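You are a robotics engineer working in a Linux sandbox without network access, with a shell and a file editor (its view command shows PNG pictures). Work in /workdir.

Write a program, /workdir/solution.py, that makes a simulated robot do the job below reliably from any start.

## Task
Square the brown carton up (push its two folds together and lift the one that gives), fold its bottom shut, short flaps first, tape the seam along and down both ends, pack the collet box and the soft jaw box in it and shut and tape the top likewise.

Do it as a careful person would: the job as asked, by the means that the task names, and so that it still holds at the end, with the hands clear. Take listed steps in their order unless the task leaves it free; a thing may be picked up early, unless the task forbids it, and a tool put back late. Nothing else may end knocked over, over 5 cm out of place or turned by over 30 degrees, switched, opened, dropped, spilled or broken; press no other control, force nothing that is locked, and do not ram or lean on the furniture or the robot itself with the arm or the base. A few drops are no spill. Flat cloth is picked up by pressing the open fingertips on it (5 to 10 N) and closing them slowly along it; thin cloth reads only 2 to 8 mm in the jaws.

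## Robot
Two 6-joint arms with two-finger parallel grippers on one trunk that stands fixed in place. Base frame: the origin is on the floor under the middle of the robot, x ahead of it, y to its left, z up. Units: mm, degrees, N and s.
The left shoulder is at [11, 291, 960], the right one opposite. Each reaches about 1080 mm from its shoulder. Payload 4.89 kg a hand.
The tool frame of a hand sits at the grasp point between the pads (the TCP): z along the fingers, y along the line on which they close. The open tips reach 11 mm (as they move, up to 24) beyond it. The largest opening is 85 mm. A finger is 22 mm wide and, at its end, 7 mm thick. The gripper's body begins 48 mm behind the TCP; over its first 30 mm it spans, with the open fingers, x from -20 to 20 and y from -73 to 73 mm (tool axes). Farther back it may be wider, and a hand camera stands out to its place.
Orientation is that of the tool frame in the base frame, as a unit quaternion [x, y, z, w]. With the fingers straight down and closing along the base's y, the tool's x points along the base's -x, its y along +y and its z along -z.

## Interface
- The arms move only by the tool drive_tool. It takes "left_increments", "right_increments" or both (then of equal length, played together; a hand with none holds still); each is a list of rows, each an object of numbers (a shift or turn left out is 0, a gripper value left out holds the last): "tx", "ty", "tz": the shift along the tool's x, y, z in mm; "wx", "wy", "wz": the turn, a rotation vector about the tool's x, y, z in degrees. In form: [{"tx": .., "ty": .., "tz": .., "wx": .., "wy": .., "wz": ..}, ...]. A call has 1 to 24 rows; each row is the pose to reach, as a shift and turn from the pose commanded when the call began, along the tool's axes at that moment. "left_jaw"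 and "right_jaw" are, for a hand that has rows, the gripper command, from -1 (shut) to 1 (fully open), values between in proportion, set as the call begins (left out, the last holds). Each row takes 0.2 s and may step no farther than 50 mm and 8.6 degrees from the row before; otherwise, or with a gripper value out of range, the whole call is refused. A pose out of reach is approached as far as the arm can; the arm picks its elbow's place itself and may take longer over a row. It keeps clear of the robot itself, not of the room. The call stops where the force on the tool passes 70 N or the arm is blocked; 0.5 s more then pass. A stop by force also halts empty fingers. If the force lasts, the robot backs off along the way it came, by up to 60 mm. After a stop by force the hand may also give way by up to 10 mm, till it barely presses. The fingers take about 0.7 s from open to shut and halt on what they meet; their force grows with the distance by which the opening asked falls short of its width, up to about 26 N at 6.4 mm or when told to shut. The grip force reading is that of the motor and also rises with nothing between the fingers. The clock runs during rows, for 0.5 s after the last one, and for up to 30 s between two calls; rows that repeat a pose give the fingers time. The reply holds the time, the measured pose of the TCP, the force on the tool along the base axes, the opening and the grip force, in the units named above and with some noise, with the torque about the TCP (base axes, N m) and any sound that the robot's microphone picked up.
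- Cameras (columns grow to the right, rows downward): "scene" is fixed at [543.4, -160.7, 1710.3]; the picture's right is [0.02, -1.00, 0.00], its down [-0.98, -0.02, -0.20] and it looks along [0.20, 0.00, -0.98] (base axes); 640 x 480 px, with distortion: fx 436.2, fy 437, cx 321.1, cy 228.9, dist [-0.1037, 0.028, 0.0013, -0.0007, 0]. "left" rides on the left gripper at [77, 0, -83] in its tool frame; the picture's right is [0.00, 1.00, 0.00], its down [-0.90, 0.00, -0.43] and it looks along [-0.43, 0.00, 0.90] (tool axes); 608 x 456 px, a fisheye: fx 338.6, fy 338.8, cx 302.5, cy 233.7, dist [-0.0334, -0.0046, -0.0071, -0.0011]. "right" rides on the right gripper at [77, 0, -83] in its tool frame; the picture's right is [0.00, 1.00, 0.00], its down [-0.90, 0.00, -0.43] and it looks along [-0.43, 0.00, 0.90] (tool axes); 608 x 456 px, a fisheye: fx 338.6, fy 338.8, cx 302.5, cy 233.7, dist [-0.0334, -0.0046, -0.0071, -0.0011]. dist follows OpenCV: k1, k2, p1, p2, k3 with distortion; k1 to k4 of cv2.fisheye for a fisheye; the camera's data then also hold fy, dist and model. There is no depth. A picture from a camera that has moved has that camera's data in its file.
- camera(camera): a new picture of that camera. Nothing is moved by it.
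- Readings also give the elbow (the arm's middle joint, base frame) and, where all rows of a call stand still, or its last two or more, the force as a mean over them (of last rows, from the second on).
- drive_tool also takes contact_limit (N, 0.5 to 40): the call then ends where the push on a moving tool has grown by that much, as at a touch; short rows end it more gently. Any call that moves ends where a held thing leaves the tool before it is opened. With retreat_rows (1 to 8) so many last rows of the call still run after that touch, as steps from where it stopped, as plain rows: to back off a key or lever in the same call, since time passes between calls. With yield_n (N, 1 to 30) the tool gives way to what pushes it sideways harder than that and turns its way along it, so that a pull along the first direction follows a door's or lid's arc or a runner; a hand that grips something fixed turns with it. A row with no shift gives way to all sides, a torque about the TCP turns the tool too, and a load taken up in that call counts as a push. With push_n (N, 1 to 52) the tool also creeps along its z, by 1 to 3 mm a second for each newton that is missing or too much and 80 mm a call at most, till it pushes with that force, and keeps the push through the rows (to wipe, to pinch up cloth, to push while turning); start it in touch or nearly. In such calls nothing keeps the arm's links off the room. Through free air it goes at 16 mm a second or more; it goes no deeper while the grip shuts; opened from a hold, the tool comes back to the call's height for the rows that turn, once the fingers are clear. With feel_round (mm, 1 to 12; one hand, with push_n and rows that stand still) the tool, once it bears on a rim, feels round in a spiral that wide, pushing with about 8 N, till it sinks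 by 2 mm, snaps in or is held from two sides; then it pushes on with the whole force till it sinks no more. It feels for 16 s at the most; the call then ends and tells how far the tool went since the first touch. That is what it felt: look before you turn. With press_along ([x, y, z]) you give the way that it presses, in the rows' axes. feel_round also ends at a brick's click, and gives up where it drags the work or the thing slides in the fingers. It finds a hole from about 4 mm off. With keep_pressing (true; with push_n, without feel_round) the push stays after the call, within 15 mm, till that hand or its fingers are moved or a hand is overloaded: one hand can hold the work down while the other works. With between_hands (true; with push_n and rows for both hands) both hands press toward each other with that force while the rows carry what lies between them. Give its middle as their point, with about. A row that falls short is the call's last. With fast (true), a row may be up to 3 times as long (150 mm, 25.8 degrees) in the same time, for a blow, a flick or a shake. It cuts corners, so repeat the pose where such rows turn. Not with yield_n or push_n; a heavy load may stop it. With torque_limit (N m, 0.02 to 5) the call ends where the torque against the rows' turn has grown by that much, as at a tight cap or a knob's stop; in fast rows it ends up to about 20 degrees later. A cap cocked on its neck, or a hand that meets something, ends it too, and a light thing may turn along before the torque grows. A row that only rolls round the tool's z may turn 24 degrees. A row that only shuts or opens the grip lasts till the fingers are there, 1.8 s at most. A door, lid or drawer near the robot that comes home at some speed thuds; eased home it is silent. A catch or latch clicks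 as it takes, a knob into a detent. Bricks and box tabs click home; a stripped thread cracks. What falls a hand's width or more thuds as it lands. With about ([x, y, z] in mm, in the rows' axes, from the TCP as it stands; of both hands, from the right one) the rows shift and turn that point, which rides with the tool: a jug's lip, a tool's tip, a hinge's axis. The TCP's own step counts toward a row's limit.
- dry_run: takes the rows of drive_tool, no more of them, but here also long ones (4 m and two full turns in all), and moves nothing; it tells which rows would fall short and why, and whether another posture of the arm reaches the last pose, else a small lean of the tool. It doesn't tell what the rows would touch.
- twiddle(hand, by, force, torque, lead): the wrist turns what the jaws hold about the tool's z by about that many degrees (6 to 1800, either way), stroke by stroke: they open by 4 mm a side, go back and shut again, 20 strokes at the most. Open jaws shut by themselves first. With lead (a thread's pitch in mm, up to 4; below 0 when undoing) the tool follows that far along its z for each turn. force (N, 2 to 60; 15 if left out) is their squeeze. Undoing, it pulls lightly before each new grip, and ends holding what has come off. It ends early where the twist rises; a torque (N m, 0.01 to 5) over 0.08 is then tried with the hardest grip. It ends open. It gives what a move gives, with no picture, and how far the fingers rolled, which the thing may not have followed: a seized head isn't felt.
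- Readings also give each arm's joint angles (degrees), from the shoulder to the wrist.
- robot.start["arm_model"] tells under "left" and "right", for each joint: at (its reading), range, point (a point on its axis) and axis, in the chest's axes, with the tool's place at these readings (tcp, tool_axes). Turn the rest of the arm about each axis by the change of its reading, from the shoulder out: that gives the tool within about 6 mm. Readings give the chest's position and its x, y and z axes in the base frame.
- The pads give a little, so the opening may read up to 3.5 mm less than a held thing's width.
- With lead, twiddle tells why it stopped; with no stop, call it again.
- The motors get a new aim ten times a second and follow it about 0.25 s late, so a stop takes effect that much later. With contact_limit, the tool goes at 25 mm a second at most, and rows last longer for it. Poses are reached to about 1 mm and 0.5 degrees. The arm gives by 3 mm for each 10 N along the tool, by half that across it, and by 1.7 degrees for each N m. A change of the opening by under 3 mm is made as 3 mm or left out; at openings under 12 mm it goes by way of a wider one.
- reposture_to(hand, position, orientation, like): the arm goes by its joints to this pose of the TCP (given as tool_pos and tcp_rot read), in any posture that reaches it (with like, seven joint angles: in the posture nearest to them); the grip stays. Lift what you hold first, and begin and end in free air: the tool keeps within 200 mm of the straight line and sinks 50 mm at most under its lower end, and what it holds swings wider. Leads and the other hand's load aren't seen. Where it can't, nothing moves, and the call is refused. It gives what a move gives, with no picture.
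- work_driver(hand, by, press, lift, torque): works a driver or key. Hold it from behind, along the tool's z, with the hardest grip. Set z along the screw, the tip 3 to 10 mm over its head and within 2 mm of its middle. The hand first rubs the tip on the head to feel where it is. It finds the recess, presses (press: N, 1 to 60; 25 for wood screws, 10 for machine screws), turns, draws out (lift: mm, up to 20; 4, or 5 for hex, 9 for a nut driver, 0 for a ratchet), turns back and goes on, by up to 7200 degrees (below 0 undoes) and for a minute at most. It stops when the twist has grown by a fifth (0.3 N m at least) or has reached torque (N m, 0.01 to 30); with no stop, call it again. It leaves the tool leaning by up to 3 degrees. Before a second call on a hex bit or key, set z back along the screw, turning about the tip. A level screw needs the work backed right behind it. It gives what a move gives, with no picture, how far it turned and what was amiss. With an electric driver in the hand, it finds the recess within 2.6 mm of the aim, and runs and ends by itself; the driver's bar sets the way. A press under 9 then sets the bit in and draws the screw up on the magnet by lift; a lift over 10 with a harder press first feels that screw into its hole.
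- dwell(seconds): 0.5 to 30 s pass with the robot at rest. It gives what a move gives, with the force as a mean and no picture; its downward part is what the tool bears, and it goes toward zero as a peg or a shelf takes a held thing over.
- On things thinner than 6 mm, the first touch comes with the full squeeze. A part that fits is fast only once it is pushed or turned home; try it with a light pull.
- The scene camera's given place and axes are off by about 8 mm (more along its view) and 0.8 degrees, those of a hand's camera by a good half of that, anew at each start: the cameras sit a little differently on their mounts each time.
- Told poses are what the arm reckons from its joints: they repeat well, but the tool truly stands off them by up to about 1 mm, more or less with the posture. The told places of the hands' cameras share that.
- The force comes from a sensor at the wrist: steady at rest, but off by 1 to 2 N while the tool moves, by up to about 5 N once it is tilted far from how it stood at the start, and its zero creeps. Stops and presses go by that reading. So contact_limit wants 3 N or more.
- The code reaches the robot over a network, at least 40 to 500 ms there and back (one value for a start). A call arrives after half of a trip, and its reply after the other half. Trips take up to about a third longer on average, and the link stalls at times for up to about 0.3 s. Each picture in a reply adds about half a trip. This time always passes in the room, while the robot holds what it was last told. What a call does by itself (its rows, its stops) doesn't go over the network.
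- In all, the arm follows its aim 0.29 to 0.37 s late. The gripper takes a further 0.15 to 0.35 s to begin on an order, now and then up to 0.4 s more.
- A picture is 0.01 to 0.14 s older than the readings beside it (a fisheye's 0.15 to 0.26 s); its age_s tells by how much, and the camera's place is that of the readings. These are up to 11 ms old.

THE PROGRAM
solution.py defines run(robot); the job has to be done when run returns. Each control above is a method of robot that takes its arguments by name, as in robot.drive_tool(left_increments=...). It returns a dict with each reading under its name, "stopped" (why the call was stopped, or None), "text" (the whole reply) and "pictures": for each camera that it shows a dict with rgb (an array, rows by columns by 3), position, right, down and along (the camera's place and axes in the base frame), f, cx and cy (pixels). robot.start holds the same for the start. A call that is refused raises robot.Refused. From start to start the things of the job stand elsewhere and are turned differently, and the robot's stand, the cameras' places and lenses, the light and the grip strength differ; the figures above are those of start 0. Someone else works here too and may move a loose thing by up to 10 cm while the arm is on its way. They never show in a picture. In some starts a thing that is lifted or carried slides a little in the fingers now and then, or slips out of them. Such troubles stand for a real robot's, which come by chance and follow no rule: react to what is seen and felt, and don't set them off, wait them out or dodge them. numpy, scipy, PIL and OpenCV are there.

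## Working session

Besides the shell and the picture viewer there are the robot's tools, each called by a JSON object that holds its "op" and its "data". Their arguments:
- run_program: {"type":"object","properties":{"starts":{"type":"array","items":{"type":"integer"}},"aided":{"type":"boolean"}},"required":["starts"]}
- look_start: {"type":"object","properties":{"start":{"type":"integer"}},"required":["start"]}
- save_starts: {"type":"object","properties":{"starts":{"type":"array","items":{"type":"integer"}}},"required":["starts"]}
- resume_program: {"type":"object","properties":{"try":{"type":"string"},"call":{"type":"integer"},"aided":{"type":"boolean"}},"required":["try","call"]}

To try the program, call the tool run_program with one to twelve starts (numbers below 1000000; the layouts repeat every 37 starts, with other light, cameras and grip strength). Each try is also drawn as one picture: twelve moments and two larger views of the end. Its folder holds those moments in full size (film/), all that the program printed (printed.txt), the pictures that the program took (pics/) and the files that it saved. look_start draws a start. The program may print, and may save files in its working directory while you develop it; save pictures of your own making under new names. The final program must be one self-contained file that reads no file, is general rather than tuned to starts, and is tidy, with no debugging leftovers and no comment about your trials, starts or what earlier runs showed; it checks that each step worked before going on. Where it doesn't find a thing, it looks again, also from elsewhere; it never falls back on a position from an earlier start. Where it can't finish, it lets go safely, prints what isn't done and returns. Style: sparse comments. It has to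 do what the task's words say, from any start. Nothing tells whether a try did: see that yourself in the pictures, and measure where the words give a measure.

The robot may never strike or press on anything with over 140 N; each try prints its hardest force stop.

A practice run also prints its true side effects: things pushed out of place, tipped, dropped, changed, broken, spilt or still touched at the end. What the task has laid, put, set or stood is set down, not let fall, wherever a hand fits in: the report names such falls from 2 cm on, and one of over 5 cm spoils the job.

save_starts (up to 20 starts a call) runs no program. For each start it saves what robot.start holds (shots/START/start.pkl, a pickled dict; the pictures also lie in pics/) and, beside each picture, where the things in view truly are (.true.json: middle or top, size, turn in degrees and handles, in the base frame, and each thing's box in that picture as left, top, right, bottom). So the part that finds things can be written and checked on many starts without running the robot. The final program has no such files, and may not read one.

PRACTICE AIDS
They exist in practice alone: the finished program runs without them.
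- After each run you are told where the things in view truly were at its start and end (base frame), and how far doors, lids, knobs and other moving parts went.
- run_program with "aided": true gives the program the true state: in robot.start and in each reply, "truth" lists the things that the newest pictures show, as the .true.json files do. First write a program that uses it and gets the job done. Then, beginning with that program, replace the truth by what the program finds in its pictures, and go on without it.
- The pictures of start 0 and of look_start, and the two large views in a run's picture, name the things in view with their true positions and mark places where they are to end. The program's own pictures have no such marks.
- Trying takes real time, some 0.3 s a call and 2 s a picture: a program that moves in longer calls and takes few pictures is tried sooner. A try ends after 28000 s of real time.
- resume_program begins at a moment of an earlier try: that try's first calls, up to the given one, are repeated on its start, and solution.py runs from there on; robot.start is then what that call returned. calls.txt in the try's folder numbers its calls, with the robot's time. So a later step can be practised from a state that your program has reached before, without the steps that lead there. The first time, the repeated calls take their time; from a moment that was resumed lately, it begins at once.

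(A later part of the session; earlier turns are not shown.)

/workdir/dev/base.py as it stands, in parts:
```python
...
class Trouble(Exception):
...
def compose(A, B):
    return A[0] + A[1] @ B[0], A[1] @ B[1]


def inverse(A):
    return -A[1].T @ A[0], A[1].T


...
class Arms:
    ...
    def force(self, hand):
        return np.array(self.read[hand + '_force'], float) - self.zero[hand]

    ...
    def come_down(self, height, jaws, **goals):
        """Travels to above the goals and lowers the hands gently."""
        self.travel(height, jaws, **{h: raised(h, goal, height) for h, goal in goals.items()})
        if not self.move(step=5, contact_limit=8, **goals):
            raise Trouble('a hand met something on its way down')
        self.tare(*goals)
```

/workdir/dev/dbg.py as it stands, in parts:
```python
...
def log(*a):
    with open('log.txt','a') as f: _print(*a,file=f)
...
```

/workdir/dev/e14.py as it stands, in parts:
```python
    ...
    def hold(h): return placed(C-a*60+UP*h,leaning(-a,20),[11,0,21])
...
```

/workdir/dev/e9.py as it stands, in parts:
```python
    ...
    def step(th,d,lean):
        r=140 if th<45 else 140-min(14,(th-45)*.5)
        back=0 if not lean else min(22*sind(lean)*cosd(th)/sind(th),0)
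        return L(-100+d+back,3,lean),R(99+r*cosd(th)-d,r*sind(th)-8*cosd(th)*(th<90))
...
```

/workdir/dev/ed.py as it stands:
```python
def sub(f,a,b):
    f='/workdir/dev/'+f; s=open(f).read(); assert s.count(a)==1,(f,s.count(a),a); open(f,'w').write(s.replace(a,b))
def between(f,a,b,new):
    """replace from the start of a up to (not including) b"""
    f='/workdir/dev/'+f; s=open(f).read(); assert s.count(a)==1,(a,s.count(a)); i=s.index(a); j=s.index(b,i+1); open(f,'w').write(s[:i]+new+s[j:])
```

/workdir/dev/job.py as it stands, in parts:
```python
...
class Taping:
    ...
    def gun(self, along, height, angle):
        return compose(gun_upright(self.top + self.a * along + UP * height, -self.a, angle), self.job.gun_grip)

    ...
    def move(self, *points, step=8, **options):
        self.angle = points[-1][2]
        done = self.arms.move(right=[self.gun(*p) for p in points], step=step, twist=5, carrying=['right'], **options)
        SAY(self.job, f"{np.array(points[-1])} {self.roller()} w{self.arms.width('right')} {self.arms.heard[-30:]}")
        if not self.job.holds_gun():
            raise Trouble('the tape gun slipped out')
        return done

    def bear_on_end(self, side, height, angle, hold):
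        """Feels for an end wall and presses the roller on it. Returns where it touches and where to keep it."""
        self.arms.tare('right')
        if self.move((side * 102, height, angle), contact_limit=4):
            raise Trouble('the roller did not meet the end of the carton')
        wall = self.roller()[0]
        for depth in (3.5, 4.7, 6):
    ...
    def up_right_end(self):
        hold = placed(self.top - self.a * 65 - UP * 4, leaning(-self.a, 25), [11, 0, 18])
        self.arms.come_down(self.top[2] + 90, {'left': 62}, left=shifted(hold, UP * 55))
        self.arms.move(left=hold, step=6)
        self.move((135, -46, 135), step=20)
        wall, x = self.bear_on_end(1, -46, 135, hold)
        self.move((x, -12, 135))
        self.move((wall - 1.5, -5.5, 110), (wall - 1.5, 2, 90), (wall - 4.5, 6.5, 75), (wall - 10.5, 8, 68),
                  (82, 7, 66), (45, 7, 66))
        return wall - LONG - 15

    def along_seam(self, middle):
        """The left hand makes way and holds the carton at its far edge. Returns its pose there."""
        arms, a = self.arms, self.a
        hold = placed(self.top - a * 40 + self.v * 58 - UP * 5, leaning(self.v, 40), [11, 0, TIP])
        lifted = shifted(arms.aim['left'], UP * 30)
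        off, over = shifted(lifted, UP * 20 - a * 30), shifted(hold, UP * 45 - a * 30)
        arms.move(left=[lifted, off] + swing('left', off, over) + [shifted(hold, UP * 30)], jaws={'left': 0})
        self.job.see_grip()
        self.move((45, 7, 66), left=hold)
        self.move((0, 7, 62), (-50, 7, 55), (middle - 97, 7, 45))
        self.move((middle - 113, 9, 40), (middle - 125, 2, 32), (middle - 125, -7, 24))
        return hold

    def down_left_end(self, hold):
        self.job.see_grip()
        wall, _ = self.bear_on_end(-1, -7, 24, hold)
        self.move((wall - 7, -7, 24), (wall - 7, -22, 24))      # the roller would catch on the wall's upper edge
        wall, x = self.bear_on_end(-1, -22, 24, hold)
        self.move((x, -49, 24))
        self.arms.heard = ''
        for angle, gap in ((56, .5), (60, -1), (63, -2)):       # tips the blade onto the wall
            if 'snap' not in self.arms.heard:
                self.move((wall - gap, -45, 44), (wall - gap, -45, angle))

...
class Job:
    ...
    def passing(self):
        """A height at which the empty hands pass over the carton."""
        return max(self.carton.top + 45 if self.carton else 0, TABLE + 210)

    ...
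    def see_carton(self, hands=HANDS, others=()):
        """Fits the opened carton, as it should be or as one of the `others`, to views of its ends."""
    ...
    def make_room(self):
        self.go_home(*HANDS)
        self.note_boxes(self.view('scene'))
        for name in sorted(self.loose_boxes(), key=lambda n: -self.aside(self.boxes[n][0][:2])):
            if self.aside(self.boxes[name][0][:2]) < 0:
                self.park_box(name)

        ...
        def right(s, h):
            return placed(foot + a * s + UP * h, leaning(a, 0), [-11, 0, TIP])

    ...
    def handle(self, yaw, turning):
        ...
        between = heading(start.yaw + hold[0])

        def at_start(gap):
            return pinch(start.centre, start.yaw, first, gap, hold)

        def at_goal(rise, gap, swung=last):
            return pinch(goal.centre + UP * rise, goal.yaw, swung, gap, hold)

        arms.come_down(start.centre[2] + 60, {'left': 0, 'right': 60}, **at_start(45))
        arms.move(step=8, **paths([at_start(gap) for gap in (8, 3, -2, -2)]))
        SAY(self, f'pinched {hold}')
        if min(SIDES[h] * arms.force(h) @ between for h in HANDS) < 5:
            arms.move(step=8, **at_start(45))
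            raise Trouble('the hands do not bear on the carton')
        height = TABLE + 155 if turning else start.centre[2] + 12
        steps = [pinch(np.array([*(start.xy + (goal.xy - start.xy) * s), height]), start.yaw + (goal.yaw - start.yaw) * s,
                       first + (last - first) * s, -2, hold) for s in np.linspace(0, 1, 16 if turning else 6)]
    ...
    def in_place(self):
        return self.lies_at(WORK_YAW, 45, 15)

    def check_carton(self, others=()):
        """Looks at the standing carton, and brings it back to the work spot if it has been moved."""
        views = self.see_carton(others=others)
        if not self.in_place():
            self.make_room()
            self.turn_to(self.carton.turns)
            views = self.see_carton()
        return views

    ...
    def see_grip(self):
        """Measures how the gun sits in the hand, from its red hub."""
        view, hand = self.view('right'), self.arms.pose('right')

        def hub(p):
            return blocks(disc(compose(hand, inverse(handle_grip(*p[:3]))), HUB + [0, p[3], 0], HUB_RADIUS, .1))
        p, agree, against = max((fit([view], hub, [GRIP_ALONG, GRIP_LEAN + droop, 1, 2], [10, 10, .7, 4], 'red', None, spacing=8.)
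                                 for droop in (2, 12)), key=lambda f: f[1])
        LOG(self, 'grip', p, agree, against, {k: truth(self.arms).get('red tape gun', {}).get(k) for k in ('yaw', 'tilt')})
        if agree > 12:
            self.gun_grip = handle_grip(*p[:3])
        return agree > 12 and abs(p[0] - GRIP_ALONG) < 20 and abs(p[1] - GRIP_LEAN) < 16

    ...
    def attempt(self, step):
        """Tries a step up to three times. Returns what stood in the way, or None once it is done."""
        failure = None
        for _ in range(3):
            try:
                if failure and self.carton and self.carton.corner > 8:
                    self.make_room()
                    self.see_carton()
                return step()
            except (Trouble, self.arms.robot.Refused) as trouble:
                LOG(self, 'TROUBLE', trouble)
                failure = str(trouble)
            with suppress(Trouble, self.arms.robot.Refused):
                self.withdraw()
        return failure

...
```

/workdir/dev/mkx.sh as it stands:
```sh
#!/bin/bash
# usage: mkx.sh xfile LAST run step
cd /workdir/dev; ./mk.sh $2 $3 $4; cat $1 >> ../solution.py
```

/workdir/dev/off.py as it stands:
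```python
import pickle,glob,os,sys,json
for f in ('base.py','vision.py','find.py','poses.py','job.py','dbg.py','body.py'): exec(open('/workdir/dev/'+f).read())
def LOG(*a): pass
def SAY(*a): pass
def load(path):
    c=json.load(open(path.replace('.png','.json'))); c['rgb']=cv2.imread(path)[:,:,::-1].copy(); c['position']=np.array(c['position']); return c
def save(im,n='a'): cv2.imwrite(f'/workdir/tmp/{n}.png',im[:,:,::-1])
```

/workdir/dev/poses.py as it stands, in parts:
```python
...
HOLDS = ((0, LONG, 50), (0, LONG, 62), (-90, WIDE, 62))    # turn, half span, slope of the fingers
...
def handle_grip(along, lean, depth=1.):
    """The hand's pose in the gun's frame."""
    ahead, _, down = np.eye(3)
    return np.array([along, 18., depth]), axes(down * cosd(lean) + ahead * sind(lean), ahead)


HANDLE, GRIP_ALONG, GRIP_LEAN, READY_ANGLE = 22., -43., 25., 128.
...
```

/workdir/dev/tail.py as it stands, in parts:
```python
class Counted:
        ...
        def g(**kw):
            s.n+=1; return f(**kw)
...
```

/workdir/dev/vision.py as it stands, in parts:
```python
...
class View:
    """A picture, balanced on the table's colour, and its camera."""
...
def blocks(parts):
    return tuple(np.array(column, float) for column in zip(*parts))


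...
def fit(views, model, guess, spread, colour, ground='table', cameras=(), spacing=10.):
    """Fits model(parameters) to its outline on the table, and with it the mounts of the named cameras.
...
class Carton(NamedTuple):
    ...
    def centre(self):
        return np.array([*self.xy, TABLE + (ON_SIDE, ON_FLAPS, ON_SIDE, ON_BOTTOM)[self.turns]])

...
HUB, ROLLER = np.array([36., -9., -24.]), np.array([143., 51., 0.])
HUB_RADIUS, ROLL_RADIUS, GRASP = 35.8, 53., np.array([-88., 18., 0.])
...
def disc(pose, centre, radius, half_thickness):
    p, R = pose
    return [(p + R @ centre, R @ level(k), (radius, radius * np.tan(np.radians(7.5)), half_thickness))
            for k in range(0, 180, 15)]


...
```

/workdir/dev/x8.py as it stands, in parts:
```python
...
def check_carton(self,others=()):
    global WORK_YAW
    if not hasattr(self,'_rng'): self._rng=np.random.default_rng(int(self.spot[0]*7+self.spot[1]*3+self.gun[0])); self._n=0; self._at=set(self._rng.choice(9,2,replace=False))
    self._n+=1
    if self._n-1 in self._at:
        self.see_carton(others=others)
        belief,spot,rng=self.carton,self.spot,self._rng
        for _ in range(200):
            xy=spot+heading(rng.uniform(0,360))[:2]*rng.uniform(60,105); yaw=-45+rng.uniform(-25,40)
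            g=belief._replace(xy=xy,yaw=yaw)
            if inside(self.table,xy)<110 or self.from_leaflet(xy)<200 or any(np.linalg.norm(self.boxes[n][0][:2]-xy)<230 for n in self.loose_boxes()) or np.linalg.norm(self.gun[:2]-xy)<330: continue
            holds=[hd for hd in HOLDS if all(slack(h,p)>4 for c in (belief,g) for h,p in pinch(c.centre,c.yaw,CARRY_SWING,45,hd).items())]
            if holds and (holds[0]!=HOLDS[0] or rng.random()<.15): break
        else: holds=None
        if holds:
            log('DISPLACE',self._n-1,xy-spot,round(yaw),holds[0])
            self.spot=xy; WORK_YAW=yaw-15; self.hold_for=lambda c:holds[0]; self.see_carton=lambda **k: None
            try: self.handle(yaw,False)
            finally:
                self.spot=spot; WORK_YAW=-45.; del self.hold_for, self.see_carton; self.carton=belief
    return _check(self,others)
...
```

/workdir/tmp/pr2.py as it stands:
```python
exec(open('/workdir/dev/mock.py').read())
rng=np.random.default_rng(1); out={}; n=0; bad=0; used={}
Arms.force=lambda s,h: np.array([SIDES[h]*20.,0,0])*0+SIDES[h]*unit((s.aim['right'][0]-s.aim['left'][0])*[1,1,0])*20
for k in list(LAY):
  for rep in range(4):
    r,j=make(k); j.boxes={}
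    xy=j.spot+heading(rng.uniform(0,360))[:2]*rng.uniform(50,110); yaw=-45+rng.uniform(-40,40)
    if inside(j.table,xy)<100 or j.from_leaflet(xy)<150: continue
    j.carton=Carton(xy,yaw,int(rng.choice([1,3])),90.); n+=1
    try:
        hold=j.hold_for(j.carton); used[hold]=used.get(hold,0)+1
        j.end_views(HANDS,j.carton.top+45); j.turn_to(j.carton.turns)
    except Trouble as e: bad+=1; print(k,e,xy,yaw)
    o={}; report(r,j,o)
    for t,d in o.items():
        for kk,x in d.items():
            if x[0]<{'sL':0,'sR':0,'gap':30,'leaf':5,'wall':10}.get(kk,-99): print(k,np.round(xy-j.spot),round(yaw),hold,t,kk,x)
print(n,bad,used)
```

```bash
cd /workdir; for s in 234 250 256 236; do echo "#### $s"; grep -A7 DISPLACE runs/052_start$s/log.txt | cut -c1-200 | head -20; done
```

```text
#### 234
DISPLACE 0 [ 55.5 -33.8] -25 (-90, 70.0, 62)
TROUBLE t314 n117 a hand met something on its way down 
soft jaw box t334 n126 (array([704.1, 230.3, 108.3]), array([90., 55., 40.])) [706.0, 231.0, 760.0] 
  took 54.9 t349 L [ 0.7 -0.3 -4.6] R [ 0.5 -0.8  0. ] bbf=-2 btf=2 ftf=3 lw=87 rbf=87 c=[680, -11, 886] y=-65 t=179
soft jaw box t367 n139 (array([706. , 247.6,  45.3]), array([90., 55., 40.])) [707.0, 247.0, 760.0] 
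parked t367 n139 soft jaw box [706.  247.6  45.3] [707.7 246.4] 
poor t376 n144 [703.9 -25.1] -44.3 17 0.9 
carton t376 n144 1 [ 608.2 -127.   -45.1   88.7   -1.    87.1    0.7   85.8] 0 1.0 | true [682.5 -14. ] bbf=-2 btf=2 ftf=3 lw=87 rbf=87 c=[680, -11, 886] y=-65 t=179
#### 250
DISPLACE 0 [ 75.1 -39.1] -11 (-90, 70.0, 62)
  pinched (-90, 70.0, 62) t336 L [-5.2 16.5  1.4] R [  4.8 -15.1  -4.8] bbf=-3 btf=4 fbf=9 ftf=112 lw=92 rbf=87 c=[681, -77, 893] y=-48 t=174
  carried t339 L [-11.6   9.1   1.3] R [10.  -8.6 -5.5] bbf=-3 fbf=8 ftf=114 rbf=87 c=[772, -114, 902] y=-14 t=175
poor t349 n143 [693.5 -64.9] -53.93 5 0.97 
carton t349 n143 1 [ 604.7 -136.   -45.    91.7    0.5   87.8   -1.2   86.2] 0 1.0 | true [ 774.5 -104. ] bbf=-3 ftf=66 c=[774, -105, 887] y=-14 t=179
poor t370 n147 [702.5 -62.2] -48.85 11 0.93 
carton t370 n147 1 [ 604.7 -136.   -45.    91.7    0.5   87.8   -1.2   86.2] 0 1.0 | true [ 774.5 -104. ] bbf=-3 ftf=66 c=[774, -105, 887] y=-14 t=179
poor t405 n155 [781.3 -98.1] -45.31 31 0.8 
#### 256
DISPLACE 0 [ 29.9 -94.5] -16 (-90, 70.0, 62)
  pinched (-90, 70.0, 62) t346 L [-3.4 14.3  2. ] R [  4.1 -13.8  -5.2] btf=5 fbf=8 ftf=109 lbf=88 lw=92 rbf=88 c=[672, -66, 892] y=-45 t=173
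  carried t349 L [-10.3  11.8   1.8] R [  9.  -10.5  -6.5] fbf=7 ftf=112 lbf=88 rbf=88 c=[715, -166, 900] y=-16 t=174
poor t358 n156 [688.2 -13.4] -36.2 7 0.96 
carton t358 n156 1 [ 596.9 -114.6  -49.5   88.6   -0.2    0.8   -0.    -1.5] 6 0.96 | true [ 719.5 -154.5] ftf=64 lbf=88 lw=88 c=[718, -153, 886] y=-17 t=180
poor t377 n160 [683.5 -13.6] -40.78 8 0.95 
carton t377 n160 1 [ 596.6 -115.1  -50.2   88.1   -0.1   89.2   -0.3   88.5] 7 0.96 | true [ 719.5 -154.5] ftf=64 lbf=88 lw=88 c=[718, -153, 886] y=-17 t=180
poor t408 n168 [ 725.  -148.2] -46.6 24 0.83 
#### 236
DISPLACE 3 [ 79.8 -40.4] -11 (-90, 70.0, 62)
  STOP t 603.6 stopped in row 20 (right hand): the held thing left the tool; the comm
  pinched (-90, 70.0, 62) t611 L [-0.3  1.   0.4] R [-0.  -1.6  0.3] btf=-18 ftf=-26 lw=88 rtf=72 c=[717, -56, 891] y=-64 t=173
TROUBLE t613 n262 the hands do not bear on the carton 
poor t634 n273 [691.4 -58.2] -45.79 23 0.87 
carton t634 n273 3 [ 596.5 -136.8  -45.7   92.   -23.2    2.7  -24.4   -1.2] 0 1.0 | true [712.5 -58.5] btf=-18 ftf=-26 lw=88 rtf=41 c=[720, -53, 891] y=-63 t=173
poor t653 n277 [691.5 -57.7] -45.73 22 0.87 
carton t653 n277 3 [ 596.5 -136.8  -45.7   92.   -23.2    2.7  -24.4   -1.2] 0 1.0 | true [712.5 -58.5] btf=-18 ftf=-26 lw=88 rtf=41 c=[720, -53, 891] y=-63 t=173
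```

```bash
cd /workdir; sed -n '/== 7/,$p' runs/052_start227/log.txt | cut -c1-230; grep -h -c DISPLACE runs/052_*/log.txt | tr '\n' ' '; grep DISPLACE runs/052_*/log.txt | cut -c6-
```

```text
== 7 pack call 306
  bent True t793 L [ 0.9 -5.4  1.1] R [-0.3  4.5  1.5] btf=-41 ftf=-50 lw=88 c=[736, 5, 792] y=-46 t=90
carton t806 n316 3 [685.4 -45.4 -46.3  93.  -22.3  -1.7 -27.2   1.3] 123 0.07 | true [686.  -46.5] btf=-22 ftf=-27 lw=88 c=[736, 5, 792] y=-46 t=90
inside t822 n321 {} 
collet box t827 n324 (array([418.7,  21.7,  44.5]), array([105.,  48.,  36.])) [418.0, 21.0, 758.0] 
  took 47.9 t844 L [ 0.4  0.  -2.6] R [ 0.8 -2.2 -1.3] btf=-22 ftf=-27 lw=88 c=[736, 5, 792] y=-46 t=90
  put [ 0.9 -1.  -4.6] t865 L [ 1.4 -0.3 -0.2] R [ 0.4 -2.9 -1.2] btf=-22 ftf=-27 lw=88 c=[736, 5, 792] y=-46 t=90
carton t877 n340 3 [685.4 -45.1 -46.4  92.9 -22.3  -2.5 -27.1   1.8] 114 0.12 | true [686.  -46.5] btf=-22 ftf=-27 lw=88 c=[736, 5, 792] y=-46 t=90
inside t893 n345 {'collet box': array([-60., -12.])} 
soft jaw box t899 n348 (array([651. , 232.9,  44.8]), array([90., 55., 40.])) [651.0, 232.0, 760.0] 
  took 54.7 t916 L [-0.1 -0.5 -4. ] R [-0.3 -2.8 -1.7] btf=-22 ftf=-27 lw=88 c=[736, 5, 792] y=-46 t=90
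  put [ 0.  -0.6 -5. ] t938 L [ 0.3 -0.8  0.6] R [-0.7 -2.4 -1.2] btf=-22 ftf=-27 lw=88 c=[736, 5, 792] y=-46 t=90
carton t951 n364 3 [685.4 -45.3 -46.3  93.1 -21.8  -3.1 -27.2   1.7] 119 0.11 | true [686.  -46.5] btf=-22 ftf=-27 lw=88 c=[736, 5, 792] y=-46 t=90
inside t967 n369 {'collet box': array([-64., -18.]), 'soft jaw box': array([-66.,  64.])} 
== 8 fold_top call 369
  bent True t988 L [1.2 0.4 4.1] R [-0.4  0.4  4.1] btf=-22 ftf=-27 ltf=117 lw=88 rtf=117 c=[736, 5, 792] y=-46 t=90
carton t1001 n381 3 [685.  -46.3 -46.5  92.7 -20.7  71.7 -28.7  71.3] 104 0.04 | true [686.  -46.5] btf=-22 ftf=-27 ltf=70 lw=88 rtf=69 c=[736, 5, 792] y=-46 t=90
DISPLACE 6 [ 72.1 -54.1] -29 (-90, 70.0, 62)
TROUBLE t1010 n383 a hand met something on its way down 
poor t1034 n394 [686.5 -47.3] -47.27 18 0.88 
carton t1034 n394 3 [683.6 -49.2 -82.8  91.6 -54.   73.9 -64.   72.9] 92 0.11 | true [684. -50.] btf=-53 ftf=-64 ltf=70 lw=88 rtf=69 c=[755, -38, 792] y=-82 t=90
  STOP t 1051.4 stopped in row 24 (left hand): the arm was blocked (forearm on somethi
TROUBLE t1051 n395 a move was stopped 
  STOP t 1056.1 stopped in row 2 (left hand): the arm was blocked (forearm on somethin
carton t1070 n404 3 [684.2 -48.4 -82.8  92.1 -54.   73.5 -65.4  74.6] 84 0.09 | true [684. -50.] btf=-53 ftf=-64 ltf=70 lw=88 rtf=69 c=[755, -38, 792] y=-82 t=90
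  STOP t 1076.7 stopped in row 21 (left hand): the arm was blocked (forearm on somethi
TROUBLE t1077 n405 a move was stopped 
  STOP t 1079.9 stopped in row 2 (left hand): the arm was blocked (forearm on somethin
1 1 2 1 1 2 2 2 2 1 2 2 052_start227/log.txt:DISPLACE 6 [ 72.1 -54.1] -29 (-90, 70.0, 62)
052_start234/log.txt:DISPLACE 0 [ 55.5 -33.8] -25 (-90, 70.0, 62)
052_start235/log.txt:DISPLACE 3 [ 79.8 -40.4] -11 (-90, 70.0, 62)
052_start235/log.txt:DISPLACE 8 [27.1 60.3] -33 (0, 100.0, 62)
052_start236/log.txt:DISPLACE 3 [ 79.8 -40.4] -11 (-90, 70.0, 62)
052_start250/log.txt:DISPLACE 0 [ 75.1 -39.1] -11 (-90, 70.0, 62)
052_start252/log.txt:DISPLACE 5 [-72.   35.3] -33 (0, 100.0, 50)
052_start252/log.txt:DISPLACE 8 [ -3.8 -69.1] -16 (0, 100.0, 62)
052_start253/log.txt:DISPLACE 4 [ 70.8 -74.5] -23 (0, 100.0, 62)
052_start253/log.txt:DISPLACE 7 [-84.7 -47.8] -65 (0, 100.0, 50)
052_start254/log.txt:DISPLACE 1 [64.9 -0.8] -9 (-90, 70.0, 62)
052_start254/log.txt:DISPLACE 4 [ 38.8 -65.1] -16 (-90, 70.0, 62)
052_start255/log.txt:DISPLACE 2 [-70.9 -38.4] -6 (-90, 70.0, 62)
052_start255/log.txt:DISPLACE 4 [ 92.2 -27.8] -35 (0, 100.0, 62)
052_start256/log.txt:DISPLACE 0 [ 29.9 -94.5] -16 (-90, 70.0, 62)
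052_start257/log.txt:DISPLACE 6 [ 35.1 -71.7] -25 (0, 100.0, 62)
052_start257/log.txt:DISPLACE 8 [ 85.3 -59.3] -8 (-90, 70.0, 62)
052_start97/log.txt:DISPLACE 0 [ 76.  -52.1] -35 (0, 100.0, 62)
052_start97/log.txt:DISPLACE 7 [ 54.9 -38.6] -31 (0, 100.0, 62)
```

```bash
cd /workdir; sed -n '/== 9/,$p' runs/052_start235/log.txt | cut -c1-190; grep -A12 "DISPLACE 1" runs/052_start254/log.txt | cut -c1-200
```

```text
== 9 tape call 551
gun t1614 n554 (array([1032.1, -372.7,   50.6]), 'side') [1033.0, -372.0, 769.0] 51.0 
  STOP t 1632.8 stopped in row 5 (right hand): the held thing left the tool; the comma
gun t1646 n565 (array([1032.7, -372.6,   51.5]), 'side') [1034.0, -372.0, 769.0] 52.0 
grip t1672 n573 [-47.7  28.5   1.3   1.7] 33 0.0 {'yaw': 128.0, 'tilt': 93} 
carton t1677 n576 3 [690.9 -41.2 -45.   94.2  50.8  90.   49.9  89.6] 87 0.02 | true [691. -41.] btf=50 ftf=50 ltf=88 lw=88 rtf=88 c=[740, 11, 792] y=-45 t=90
  [135 -46 135] [142.2   1.2 -33.9] w22.9                            rip t1690 L [-5.4  0.1  8.4] R [16.9  0.6 26.5] btf=86 ftf=86 lw=88 c=[730, 21, 792] y=-46 t=90
  [102 -46 135] [140.    0.8 -37.8] w22.0                           rip  t1693 L [-2.8 -0.3  6.7] R [-14.6   0.4 -31. ] btf=84 ftf=84 lw=88 c=[726, 26, 792] y=-47 t=90
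  [136.5 -46.  135. ] [139.2   1.3 -35.7] w22.0                       rip  rip t1696 L [-5.5 -0.3 10.1] R [ -6.9   0.2 -12.7] lw=88 c=[726, 26, 792] y=-47 t=90
  [135.3 -46.  135. ] [139.1   1.9 -35.7] w22.0                      rip  rip  t1697 L [-5.4 -0.3 10. ] R [ -5.2   0.5 -12.3] lw=88 c=[726, 26, 792] y=-47 t=90
  [134. -46. 135.] [139.    1.5 -36.6] w22.0                     rip  rip   t1698 L [-5.7  0.  10. ] R [ -3.9   0.2 -12.2] lw=88 c=[726, 26, 792] y=-47 t=90
  [134. -12. 135.] [137.2  -0.  -14.3] w22.3                    rip  rip    t1700 L [-5.8  0.1 10.3] R [-10.7  -0.8 -31.8] lw=88 c=[726, 26, 792] y=-47 t=90
  [45  7 66] [56.8  0.5 13.5] w23.6                  rip  rip      t1711 L [-5.   0.1  9.9] R [ -7.1   0.3 -31.4] lw=88 c=[726, 26, 792] y=-47 t=90
  STOP t 1713.5 stopped in row 4 (left hand): the held thing left the tool; the comman
grip t1719 n592 [-36.1  50.8   1.    2.7] 6 0.87 {'yaw': -60.0, 'tilt': 84} 
  [45  7 66] [47.9  0.7  8.8] w22.0               rip  rip         t1722 L [-2.9 -4.7 11.1] R [-10.    0.2 -29.8] btf=64 ftf=84 lw=88 c=[709, 43, 792] y=-46 t=90
  [-72.   7.  45.] [-67.7  -2.3  10.1] w28.5             rip  rip           t1730 L [-4.9  0.   7.6] R [ -7.5  -1.8 -30.3] btf=41 lw=88 c=[709, 51, 792] y=-65 t=90
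  MSG t 1736.1 heard snap
  laid [-0.7  0.4 15.2] t1747 L [-0.6 -0.6 -2. ] R [-15.6  -2.5 -23.2] btf=42 ftf=53 ltf=88 lw=88 rtf=88 c=[703, 59, 792] y=-66 t=90
poor t1764 n607 [674.8 -30.1] -54.3 21 0.89 
carton t1764 n607 3 [638.9  27.5 -65.6  91.6  41.5  90.5  53.1  89.5] 151 0.06 | true [638.5  28. ] btf=42 ftf=53 ltf=88 lw=88 rtf=88 c=[703, 59, 792] y=-66 t=90
carton t1781 n611 3 [638.2  28.4 -65.5  93.8  43.   90.5  53.   90.2] 194 0.03 | true [638.5  28. ] btf=42 ftf=53 ltf=88 lw=88 rtf=88 c=[703, 59, 792] y=-66 t=90
  pinched (0, 100.0, 50) t1806 L [-16.7   1.4   1. ] R [19.1 -3.9 -0.4] btf=42 ftf=53 ltf=88 lw=88 rtf=88 c=[704, 58, 792] y=-67 t=90
  carried t1809 L [-15.1  -3.7  -2.8] R [14.6  2.9 -3.5] btf=42 ftf=53 ltf=88 lw=88 rtf=88 c=[741, 11, 797] y=-46 t=89
  STOP t 1812.8 stopped in row 4 (right hand): the held thing left the tool; the comma
carton t1821 n626 3 [690.8 -40.  -45.5  93.8  41.7  91.   52.7  91.1] 190 0.03 | true [691. -40.] btf=42 ftf=53 ltf=88 lw=88 rtf=88 c=[741, 12, 792] y=-46 t=90
carton t1827 n630 3 [690.6 -39.9 -45.4  93.8  41.9  91.5  52.6  91.9] 200 0.04 | true [691. -40.] btf=42 ftf=53 ltf=88 lw=88 rtf=88 c=[741, 12, 792] y=-46 t=90
TROUBLE t1827 n630 the tape gun slipped out 
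carton t1854 n641 3 [690.4 -39.7 -45.3  93.1  41.9  92.   52.6  92.9] 207 0.04 | true [691. -40.] btf=42 ftf=53 ltf=88 lw=88 rtf=88 c=[741, 12, 792] y=-46 t=90
gun t1863 n644 (array([1078.8, -312.7,   51.3]), 'side') [1080.0, -313.0, 769.0] 51.0 
gun t1897 n655 (array([1030.6, -374.1,   51.3]), 'side') [1032.0, -373.0, 769.0] 51.0 
grip t1924 n663 [-45.1  25.6   1.1   1.6] 34 0.0 {'yaw': 134.0, 'tilt': 90} 
carton t1928 n666 3 [691.4 -39.6 -44.9  93.5  41.1  92.6  53.7  92.9] 107 0.02 | true [691. -40.] btf=42 ftf=53 ltf=88 lw=88 rtf=88 c=[741, 12, 792] y=-46 t=90
  [135 -46 135] [134.5  -0.2 -45.4] w22.0                                t1941 L [-0.1  0.1  9.3] R [ 2.5  0.1 -5.7] btf=88 ftf=87 lw=88 c=[741, 12, 792] y=-46 t=90
  [102 -46 135] [113.3   0.3 -45.6] w22.0                            rip t1945 L [-0.4  0.3  6.4] R [-1.   0.6  0.7] btf=85 ftf=84 lw=88 c=[741, 12, 792] y=-46 t=90
  [109.8 -46.  135. ] [113.6  -0.7 -47.8] w22.0                           rip  t1946 L [-1.1  0.7 10.2] R [3.5 1.1 1.4] lw=88 c=[741, 12, 792] y=-46 t=90
  [108.6 -46.  135. ] [113.2  -0.3 -48.2] w22.0                          rip   t1948 L [-2.  -1.1 10.7] R [4.  0.1 0.2] lw=88 c=[741, 12, 792] y=-46 t=90
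  [107.3 -46.  135. ] [113.3  -0.5 -48.9] w22.0                         rip    t1950 L [-2.3 -1.1 10.8] R [5.4 1.3 0.6] lw=88 c=[741, 12, 792] y=-46 t=90
  [107.3 -12.  135. ] [112.1   0.2 -15.6] w22.3                     rip    rip t1952 L [-2.1 -0.7 10.5] R [ 4.   0.3 -0.6] lw=88 c=[741, 12, 792] y=-46 t=90
  [45  7 66] [46.7 -1.   8.7] w22.0                rip    rip  rip t1962 L [-1.6 -0.8 10.2] R [0.2 0.5 3.5] lw=88 c=[741, 12, 792] y=-46 t=90
  STOP t 1964.4 stopped in row 3 (left hand): the held thing left the tool; the comman
grip t1970 n682 [-45.   25.3   1.1   0.2] 34 0.0 {'yaw': -45.0, 'tilt': 90} 
  [45  7 66] [45.4 -1.2  8.7] w22.0             rip    rip  rip    t1973 L [-1.3 -1.4  7.3] R [-0.8  1.3  5.3] lw=88 c=[741, 12, 792] y=-46 t=90
  [-98.7   7.   45. ] [-97.2  -0.7   8.8] w22.0  rip    rip, rip, rip, rip rip t1981 L [-1.6 -1.4  7.5] R [-0.3  1.3  4.5] lw=88 c=[741, 12, 792] y=-46 t=90
  [-126.7   -7.    24. ] [-126.7   -1.3   -7.5] w22.0 rip    rip, rip, rip, rip rip  t1985 L [-1.5 -1.6  7.9] R [ 0.4  0.2 -0.6] lw=88 c=[741, 12, 792] y=-46 t=90
grip t1985 n687 [-46.   25.3   1.2   0. ] 34 0.0 {'yaw': -45.0, 'tilt': 90} 
  [-102   -7   24] [-111.2   -0.8   -8.4] w22.0    rip, rip, rip, rip rip  rip t1990 L [ 1.3 -0.6  0.5] R [-0.6  0.6  0.8] lw=88 c=[741, 12, 792] y=-46 t=90
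  [-107.7   -7.    24. ] [-109.8    0.1   -7.5] w22.0   rip, rip, rip, rip rip  rip  t1992 L [-0.8 -1.9  8. ] R [-3.3  0.   0.8] lw=88 c=[742, 12, 792] y=-46 t=90
  [-106.5   -7.    24. ] [-110.2    0.2   -8.1] w22.0  rip, rip, rip, rip rip  rip   t1993 L [-0.8 -1.8  8.1] R [-4.8 -0.3  0.2] lw=88 c=[742, 12, 792] y=-46 t=90
  [-118.2  -22.    24. ] [-118.6    0.1  -21.1] w22.0 rip, rip, rip, rip rip  rip    t1995 L [-0.7 -1.8  8.2] R [0.1 0.1 0.4] lw=88 c=[742, 12, 792] y=-46 t=90
  [-102  -22   24] [-109.7    0.4  -21.1] w22.0  rip, rip, rip rip  rip    rip t1998 L [ 1.2 -0.4  0.6] R [ 0.3  0.7 -0.2] lw=88 c=[742, 11, 792] y=-46 t=90
  [-106.2  -22.    24. ] [-109.7    0.7  -22.6] w22.0 rip, rip, rip rip  rip    rip  t2000 L [ 1.1 -0.2  8.1] R [-4.5  0.   1.6] lw=88 c=[742, 11, 792] y=-46 t=90
  [-106.2  -49.    24. ] [-109.6    0.1  -49.3] w22.0  rip, rip rip  rip    rip  rip t2002 L [ 1.2 -0.4  7.9] R [-3.  -0.5  1.1] lw=88 c=[742, 11, 792] y=-46 t=90
  MSG t 2005.9 heard snap
  [-110.2  -45.    56. ] [-114.6   -0.3  -46.3] w22.0  snap t2006 L [ 1.1 -0.6  7.7] R [-3.5  0.2 -0.9] lw=88 c=[742, 11, 792] y=-46 t=90
  laid [ 0.  0. -3.] t2025 L [ 0.1 -0.1 -1.3] R [-3.7  0.9  8.9] lw=88 c=[744, 9, 792] y=-46 t=90
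carton t2044 n709 3 [694.  -42.8 -45.8  92.6  90.4  89.8  91.7  89.9] 127 0.08 | true [694.5 -43. ] lw=88 c=[744, 9, 792] y=-46 t=90
taped  [34.8 35.2 34.7 34.5 34.1 29.9 29.4 30. ] 
taped  [36.1 35.6 34.4 33.3 32.7 27.2 26.7 26.4] 
== 10 finish call 709
gun t2054 n712 (array([1027.8, -374.9,   51.3]), 'side') [1029.0, -374.0, 769.0] 51.0 
gun t2086 n723 (array([1060.9, -372.5,   63.7]), 'side') [1062.0, -372.0, 769.0] 64.0 
== 11 end call 724
DISPLACE 1 [64.9 -0.8] -9 (-90, 70.0, 62)
  pinched (-90, 70.0, 62) t353 L [ 0.1 19.6 -0.2] R [ -0.9 -20.3   4.3] bbf=52 fbf=52 c=[654, -89, 861] y=-38 t=90
  carried t356 L [-7.3 14.5  0.2] R [  7.4 -14.2  -0.3] bbf=52 fbf=52 c=[743, -112, 870] y=-9 t=90
poor t366 n156 [701.7 -56.3] -53.27 9 0.94 
carton t366 n156 1 [753.  -41.5 -11.   91.4  50.8  89.3  51.6  90.1] 171 0.1 | true [753.5 -41. ] bbf=52 fbf=52 c=[742, -112, 861] y=-9 t=90
  pinched (-90, 70.0, 62) t405 L [-0.4 13.1 -0.1] R [ -0.  -13.5   0.5] bbf=52 fbf=52 lw=92 c=[743, -112, 861] y=-11 t=90
  carried t409 L [ 3.5 13.2 -0.6] R [ -4.1 -12.7  -0.1] bbf=52 fbf=52 lw=92 c=[658, -103, 869] y=-30 t=89
carton t419 n171 1 [691.6 -40.2 -30.6  94.1  52.8  89.2  51.   90.7] 179 0.11 | true [691. -40.] bbf=52 fbf=52 lw=92 c=[657, -104, 861] y=-30 t=90
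  pinched (0, 100.0, 50) t432 L [-16.6   0.6   1. ] R [17.5 -0.9 -0.2] bbf=52 fbf=52 c=[655, -104, 862] y=-30 t=90
  STOP t 433.5 stopped in row 4 (right hand): the held thing left the tool; the comma
carton t439 n181 1 [692.3 -40.3 -37.1  91.5  50.9  89.4  51.7  91.4] 158 0.03 | true [692. -41.] bbf=52 fbf=51 c=[648, -98, 861] y=-37 t=90
  pinched (0, 100.0, 50) t453 L [-17.3  -0.3   2.6] R [17.1  0.5  0.6] bbf=52 fbf=51 c=[649, -99, 861] y=-38 t=90
  carried t456 L [-15.2   1.7  -0.4] R [15.8 -2.1 -0.4] bbf=52 fbf=51 c=[639, -93, 869] y=-45 t=90
```

```bash
cd /workdir; sed -n '/== 1 /,/== 2/p' runs/052_start97/log.txt | cut -c1-190; grep -h -E "^taped" runs/052_*/log.txt | cut -c1-80 | awk '{print}' | head -50; grep -h "^grip" runs/052_*/log.txt | awk '{print}' | cut -c1-75 | sort -k8 | head -5
```

```text
== 1 make_room call 24
collet box t58 n28 (array([563.1,  67.8, 111.8]), array([105.,  48.,  36.])) [563.0, 67.0, 758.0] 
  took 47.9 t70 L [ 0.4 -0.6 -2.9] R [-0.  -0.4  0.4] lw=2 c=[691, -64, 742] y=-49 t=0
collet box t84 n41 (array([516.5, 283. ,  45.2]), array([105.,  48.,  36.])) [516.0, 282.0, 758.0] 
parked t84 n41 collet box [516.5 283.   45.2] [516.8 281.7] 
== 2 square call 41
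taped  [36.6 36.6 35.6 35.7 35.6 30.3 29.7 30. ] 
taped  [36.4 36.3 35.7 35.4 35.1 22.1 22.5 24.2] 
taped  [34.2 33.8 33.4 32.4 32.3 27.8 28.6 29.1] 
taped  [36.8 36.4 35.8 34.3 33.4 25.1 24.8 24.8] 
taped  [34.8 35.2 34.7 34.5 34.1 29.9 29.4 30. ] 
taped  [36.1 35.6 34.4 33.3 32.7 27.2 26.7 26.4] 
taped  [33.7 33.8 33.8 33.4 33.  28.8 28.9 29.5] 
taped  [36.8 37.  36.  35.4 34.2 25.2 24.5 26. ] 
taped  [32.9 32.4 32.  31.2 30.4 26.5 26.8 27.1] 
taped  [38.7 38.3 37.7 36.9 35.9 26.1 25.7 26.6] 
taped  [35.2 35.2 34.1 32.9 31.8 29.1 28.6 28.8] 
taped  [37.7 37.6 36.8 35.6 35.3 27.3 27.1 27.2] 
taped  [21.8 28.3 30.1 29.5 29.8 29.9 30.3 29.4] 
taped  [37.4 37.1 37.  36.6 35.8 26.8 27.  26.5] 
taped  [29.6 31.5 31.2 31.4 31.  30.6 30.1 31. ] 
taped  [37.7 37.8 37.2 36.8 36.9 28.7 28.7 28.6] 
taped  [35.8 35.6 34.7 33.8 33.3 27.7 28.  27.1] 
taped  [38.8 38.6 37.5 36.6 36.3 26.6 26.7 27.6] 
taped  [35.7 35.7 34.7 34.2 33.7 29.9 29.2 30.2] 
taped  [37.4 37.6 36.8 36.2 36.  27.  28.  27.4] 
taped  [34.5 33.3 31.7 30.1 29.1 28.7 28.5 28.7] 
taped  [38.3 38.5 38.  37.2 36.7 25.4 25.6 25.3] 
taped  [34.5 33.8 33.4 31.1 28.7 31.6 30.8 31.1] 
taped  [38.1 38.1 37.3 36.1 36.8 27.3 27.4 26.6] 
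taped  [30.1 33.  33.9 33.9 33.9 29.4 29.2 29.9] 
taped  [35.2 35.  34.4 33.7 33.2 24.5 24.3 24.8] 
taped  [34.2 34.3 34.7 34.2 34.1 29.1 29.5 29.9] 
taped  [36.6 36.7 36.4 35.8 35.7 26.5 27.3 27.3] 
taped  [34.1 35.  35.  34.2 33.9 28.6 28.8 29. ] 
taped  [36.4 36.6 36.3 35.6 35.  25.9 25.6 25.9] 
taped  [34.8 35.4 36.1 35.5 36.5 30.3 29.9 31.3] 
taped  [36.8 37.1 37.1 36.5 36.8 26.2 27.  26.8] 
grip t566 n237 [-42.3  25.8   0.8   1.5] 28 0.0 {'yaw': -45.0, 'tilt': 90} 
grip t427 n186 [-39.8  25.1   1.    0.8] 28 0.0 {'yaw': 135.0, 'tilt': 90} 
grip t397 n167 [-40.8  25.1   0.7   0.7] 29 0.0 {'yaw': -39.0, 'tilt': 90} 
grip t461 n203 [-40.6  24.7   0.8  -1.5] 30 0.0 {'yaw': -37.0, 'tilt': 90} 
grip t982 n430 [-39.7  25.3   0.9   0.6] 30 0.06 {'yaw': 135.0, 'tilt': 90}
```

```bash
cd /workdir; python3 - <<'E'
import glob,re,numpy as np
F=[];G=[]
for f in glob.glob('runs/05[12]_*/log.txt'):
    for l in open(f):
        m=re.match(r'  \[(.*?)\] \[(.*?)\] w([\d.]+).* t(\d+) L \[(.*?)\] R \[(.*?)\]',l)
        if m: F.append((round(np.linalg.norm(np.array(m[6].split(),float)),1),f[5:17],m[4],m[1],m[3]))
        m=re.match(r'grip t(\d+) n\d+ \[(.*?)\] (\d+) ([\d.]+)',l)
        if m: G.append((int(m[3]),f[5:17],m[1],m[2],m[4]))
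print(len(F)); print(*[x for x in sorted(F,reverse=True) if not (x[1]=='052_start235' and 1685<int(x[2])<1740)][:10],sep='\n'); print(len(G)); print(*sorted(G)[:6],sep='\n')
P=np.array([g[3].split() for g in G if g[0]>12],float); print(P.min(0),P.max(0))
E
```

```text
643
(np.float64(15.1), '052_start236', '399', '45  7 66', '22.0')
(np.float64(12.6), '052_start254', '567', '45  7 66', '22.0')
(np.float64(12.0), '051_start233', '400', '45  7 66', '22.1')
(np.float64(11.6), '052_start97/', '463', '45  7 66', '22.0')
(np.float64(11.6), '051_start225', '448', '45  7 66', '22.0')
(np.float64(11.4), '051_start231', '386', '45  7 66', '22.1')
(np.float64(11.3), '051_start224', '392', '45  7 66', '22.1')
(np.float64(11.2), '052_start252', '418', '45  7 66', '21.9')
(np.float64(11.1), '052_start236', '406', '-99.7   7.   45. ', '22.0')
(np.float64(11.0), '051_start232', '472', '45  7 66', '22.0')
116
(6, '052_start235', '1719', '-36.1  50.8   1.    2.7', '0.87')
(28, '052_start254', '566', '-42.3  25.8   0.8   1.5', '0.0')
(28, '052_start97/', '427', '-39.8  25.1   1.    0.8', '0.0')
(29, '051_start226', '414', '-41.5  25.3   0.8   0.2', '0.03')
(29, '052_start236', '397', '-40.8  25.1   0.7   0.7', '0.0')
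(30, '051_start225', '409', '-44.   24.3   1.1   1.1', '0.0')
[-49.6  24.    0.7  -3.5] [-39.7  33.1   1.3   3.2]
```

```bash
cd /workdir/dev; cat > /tmp/e3.py <<'E'
exec(open('/workdir/dev/ed.py').read())
sub('job.py','''            raise Trouble('the tape gun slipped out')
        return done
''','''            raise Trouble('the tape gun slipped out')
        if np.linalg.norm(self.arms.force('right')) > 22:
            raise Trouble('the tape gun is caught')
        return done

    def check_grip(self):
        if not self.job.see_grip():
            raise Trouble('the tape gun slid in the fingers')
''')
sub('job.py','''        self.move((135, -46, 135), step=20)
''','''        self.check_grip()
        if not self.move((135, -46, 135), contact_limit=8):
            raise Trouble('the tape gun met something')
        self.check_grip()
''')
sub('job.py','''jaws={'left': 0})
        self.job.see_grip()''','''jaws={'left': 0})
        self.check_grip()''')
sub('job.py','''    def down_left_end(self, hold):
        self.job.see_grip()''','''    def down_left_end(self, hold):
        self.check_grip()''')
sub('job.py','for droop in (2, 12))','for droop in (2, 12, 24))')
sub('job.py','''        arms.come_down(start.centre[2] + 60, {'left': 0''','''        arms.come_down(self.passing() if hold[0] else start.centre[2] + 60, {'left': 0''')
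sub('job.py','''        """Looks at the standing carton, and brings it back to the work spot if it has been moved."""
        views = self.see_carton(others=others)
        if not self.in_place():''','''        """Looks at the carton and, if it stands and has been moved, brings it back to the work spot."""
        views = self.see_carton(others=others)
        if self.carton.turns % 2 and not self.in_place():''')
sub('job.py','''                    self.make_room()
                    self.see_carton()
                return step()''','''                    self.make_room()
                    self.check_carton()
                return step()''')
sub('x8.py',"self._rng=np.random.default_rng(int(self.spot[0]*7+self.spot[1]*3+self.gun[0]))","self._rng=np.random.default_rng(int(abs(self.mounts['left'][0])*1e5))")
E
python3 /tmp/e3.py; grep -n "def tape" -A18 job.py
```

```text
795:    def tape(self):
796-        for _ in range(3):
797-            self.take_gun()
798-            try:
799-                self.see_carton(('left',))
800-                if self.in_place():
801-                    Taping(self).run()
802-            finally:
803-                self.lay_gun_down()
804-                views = self.expect(90, 90, 90)
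805-            for view in views: keep(self.arms, 'taped', view.data)
806-            if all([tape_shows(view, self.carton) for view in views]):
807-                self.carton = self.carton._replace(upper=(90, 90, 90, 90))
808-                return
809-        raise Trouble('the tape does not cover the seam and both ends')
810-
811-    def return_gun(self):
812-        goal = self.within_reach(END_GRIP, 8, [30, 30, 24])
813-        for _ in range(6):
```

```bash
cd /workdir; ls runs/052_start235/pics/*right.png | tail -22 | tr '\n' ' '; cat > tmp/sg.py <<'E'
exec(open('/workdir/dev/off.py').read())
run='052_start235'; st=pickle.load(open(f'/workdir/runs/{run}/s9.pkl','rb')); ims=[]
for p in sorted(glob.glob(f'/workdir/runs/{run}/pics/*right.png'))[-22:]:
    d=load(p); v=View('right',d,st['mounts']); Rc=np.column_stack([d[k] for k in('right','down','along')])
    M=np.column_stack([[0,1,0],[-.9,0,-.43],[-.43,0,.9]]); M=M/np.linalg.norm(M,axis=0); R=Rc@M.T; hand=(d['position']-R@[77,0,-83],R)
    def hub(p): return blocks(disc(compose(hand, inverse(handle_grip(*p[:3]))), HUB + [0, p[3], 0], HUB_RADIUS, .1))
    fs=[(fit([v],hub,[GRIP_ALONG+s,GRIP_LEAN+dr,1,2],[10,10,.7,4],'red',None,spacing=8.),s,dr) for s in (0,-20,-40,20) for dr in (2,12,24,-10)]
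    f=max(fs,key=lambda f:f[0][1])
    if f[0][1]>5: print(os.path.basename(p),f); ims.append(cv2.resize(d['rgb'],None,fx=.6,fy=.6))
save(np.hstack(ims[:4]))
E
python3 tmp/sg.py
```

```text
runs/052_start235/pics/562_right.png runs/052_start235/pics/578_right.png runs/052_start235/pics/582_right.png runs/052_start235/pics/598_right.png runs/052_start235/pics/609_right.png runs/052_start235/pics/612_right.png runs/052_start235/pics/623_right.png runs/052_start235/pics/632_right.png runs/052_start235/pics/651_right.png runs/052_start235/pics/667_right.png runs/052_start235/pics/671_right.png runs/052_start235/pics/686_right.png runs/052_start235/pics/690_right.png runs/052_start235/pics/701_right.png runs/052_start235/pics/704_right.png runs/052_start235/pics/715_right.png runs/052_start235/pics/723_right.png runs/052_start235/pics/743_right.png runs/052_start235/pics/748_right.png runs/052_start235/pics/771_right.png runs/052_start235/pics/774_right.png runs/052_start235/pics/785_right.png 612_right.png ((array([-39.5,  80.4,   1. ,   7.8]), 6, np.float64(0.8636363636167356)), 20, 24)
623_right.png ((array([-35.7,  79.2,   0.9,   7.9]), 6, np.float64(0.8636363636167356)), 20, 24)
632_right.png ((array([-48.4,  28.8,   1.2,   0.9]), 34, np.float64(0.0)), 0, 2)
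651_right.png ((array([-38.2,  51.2,   1. ,   3.3]), 6, np.float64(0.8749999999817709)), 0, 12)
723_right.png ((array([-45.6,  25.9,   1. ,   1.1]), 34, np.float64(0.0)), 0, 2)
743_right.png ((array([-46. ,  25.7,   1.1,   0.7]), 34, np.float64(0.0)), 0, 2)
748_right.png ((array([-46. ,  25.6,   1.1,   0.8]), 34, np.float64(0.0)), 0, 2)
774_right.png ((array([-36.7,  79.1,   1. ,   7.8]), 6, np.float64(0.8636363636167356)), 20, 24)
```

View /workdir/tmp/a.png

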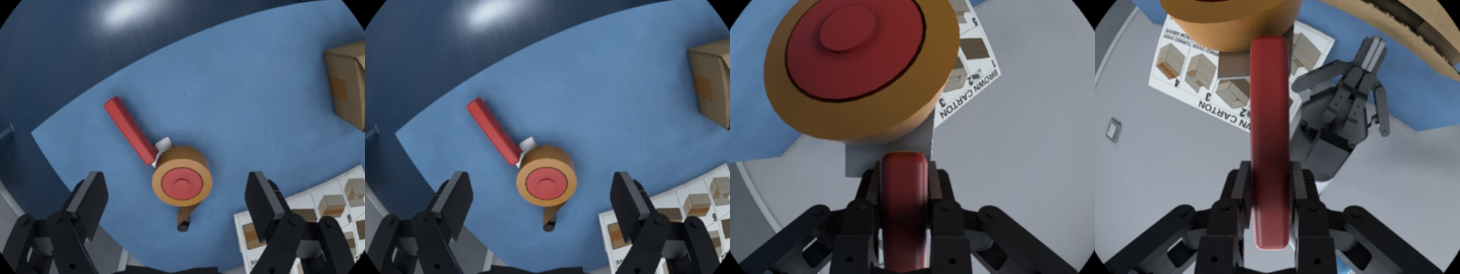

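```bash
cd /workdir/dev; python3 - <<'E'
exec(open('/workdir/dev/ed.py').read())
sub('job.py','for droop in (2, 12, 24))','for droop in (2, 12))')
sub('job.py','''        """Tries a step up to three times. Returns what stood in the way, or None once it is done."""
        failure = None
        for _ in range(3):''','''        """Tries a step several times. Returns what stood in the way, or None once it is done."""
        failure = None
        for _ in range(5):''')
sub('x8.py','self._rng.choice(9,2,replace=False)','self._rng.choice([0,0,1,3,3,4,6,7],1)')
sub('x8.py','if holds and (holds[0]!=HOLDS[0] or rng.random()<.15): break','if holds and (holds[0]==HOLDS[2] or rng.random()<.03): break')
E
cd ..; python3 tmp/pr2.py 2>&1 | tail -6;  cd dev; ./mkx.sh x8.py 11
```

```text
22 [90. 59.] -25 (-90, 70.0, 62) turn_to/handle leaf (-1, 22, 33)
24 [99. 43.] -33 (-90, 70.0, 62) turn_to/handle leaf (-17, 24, 33)
27 [69. 70.] -18 (-90, 70.0, 62) turn_to/handle leaf (-39, 27, 33)
112 0 {(0, 100.0, 50): 80, (0, 100.0, 62): 15, (-90, 70.0, 62): 17}
```

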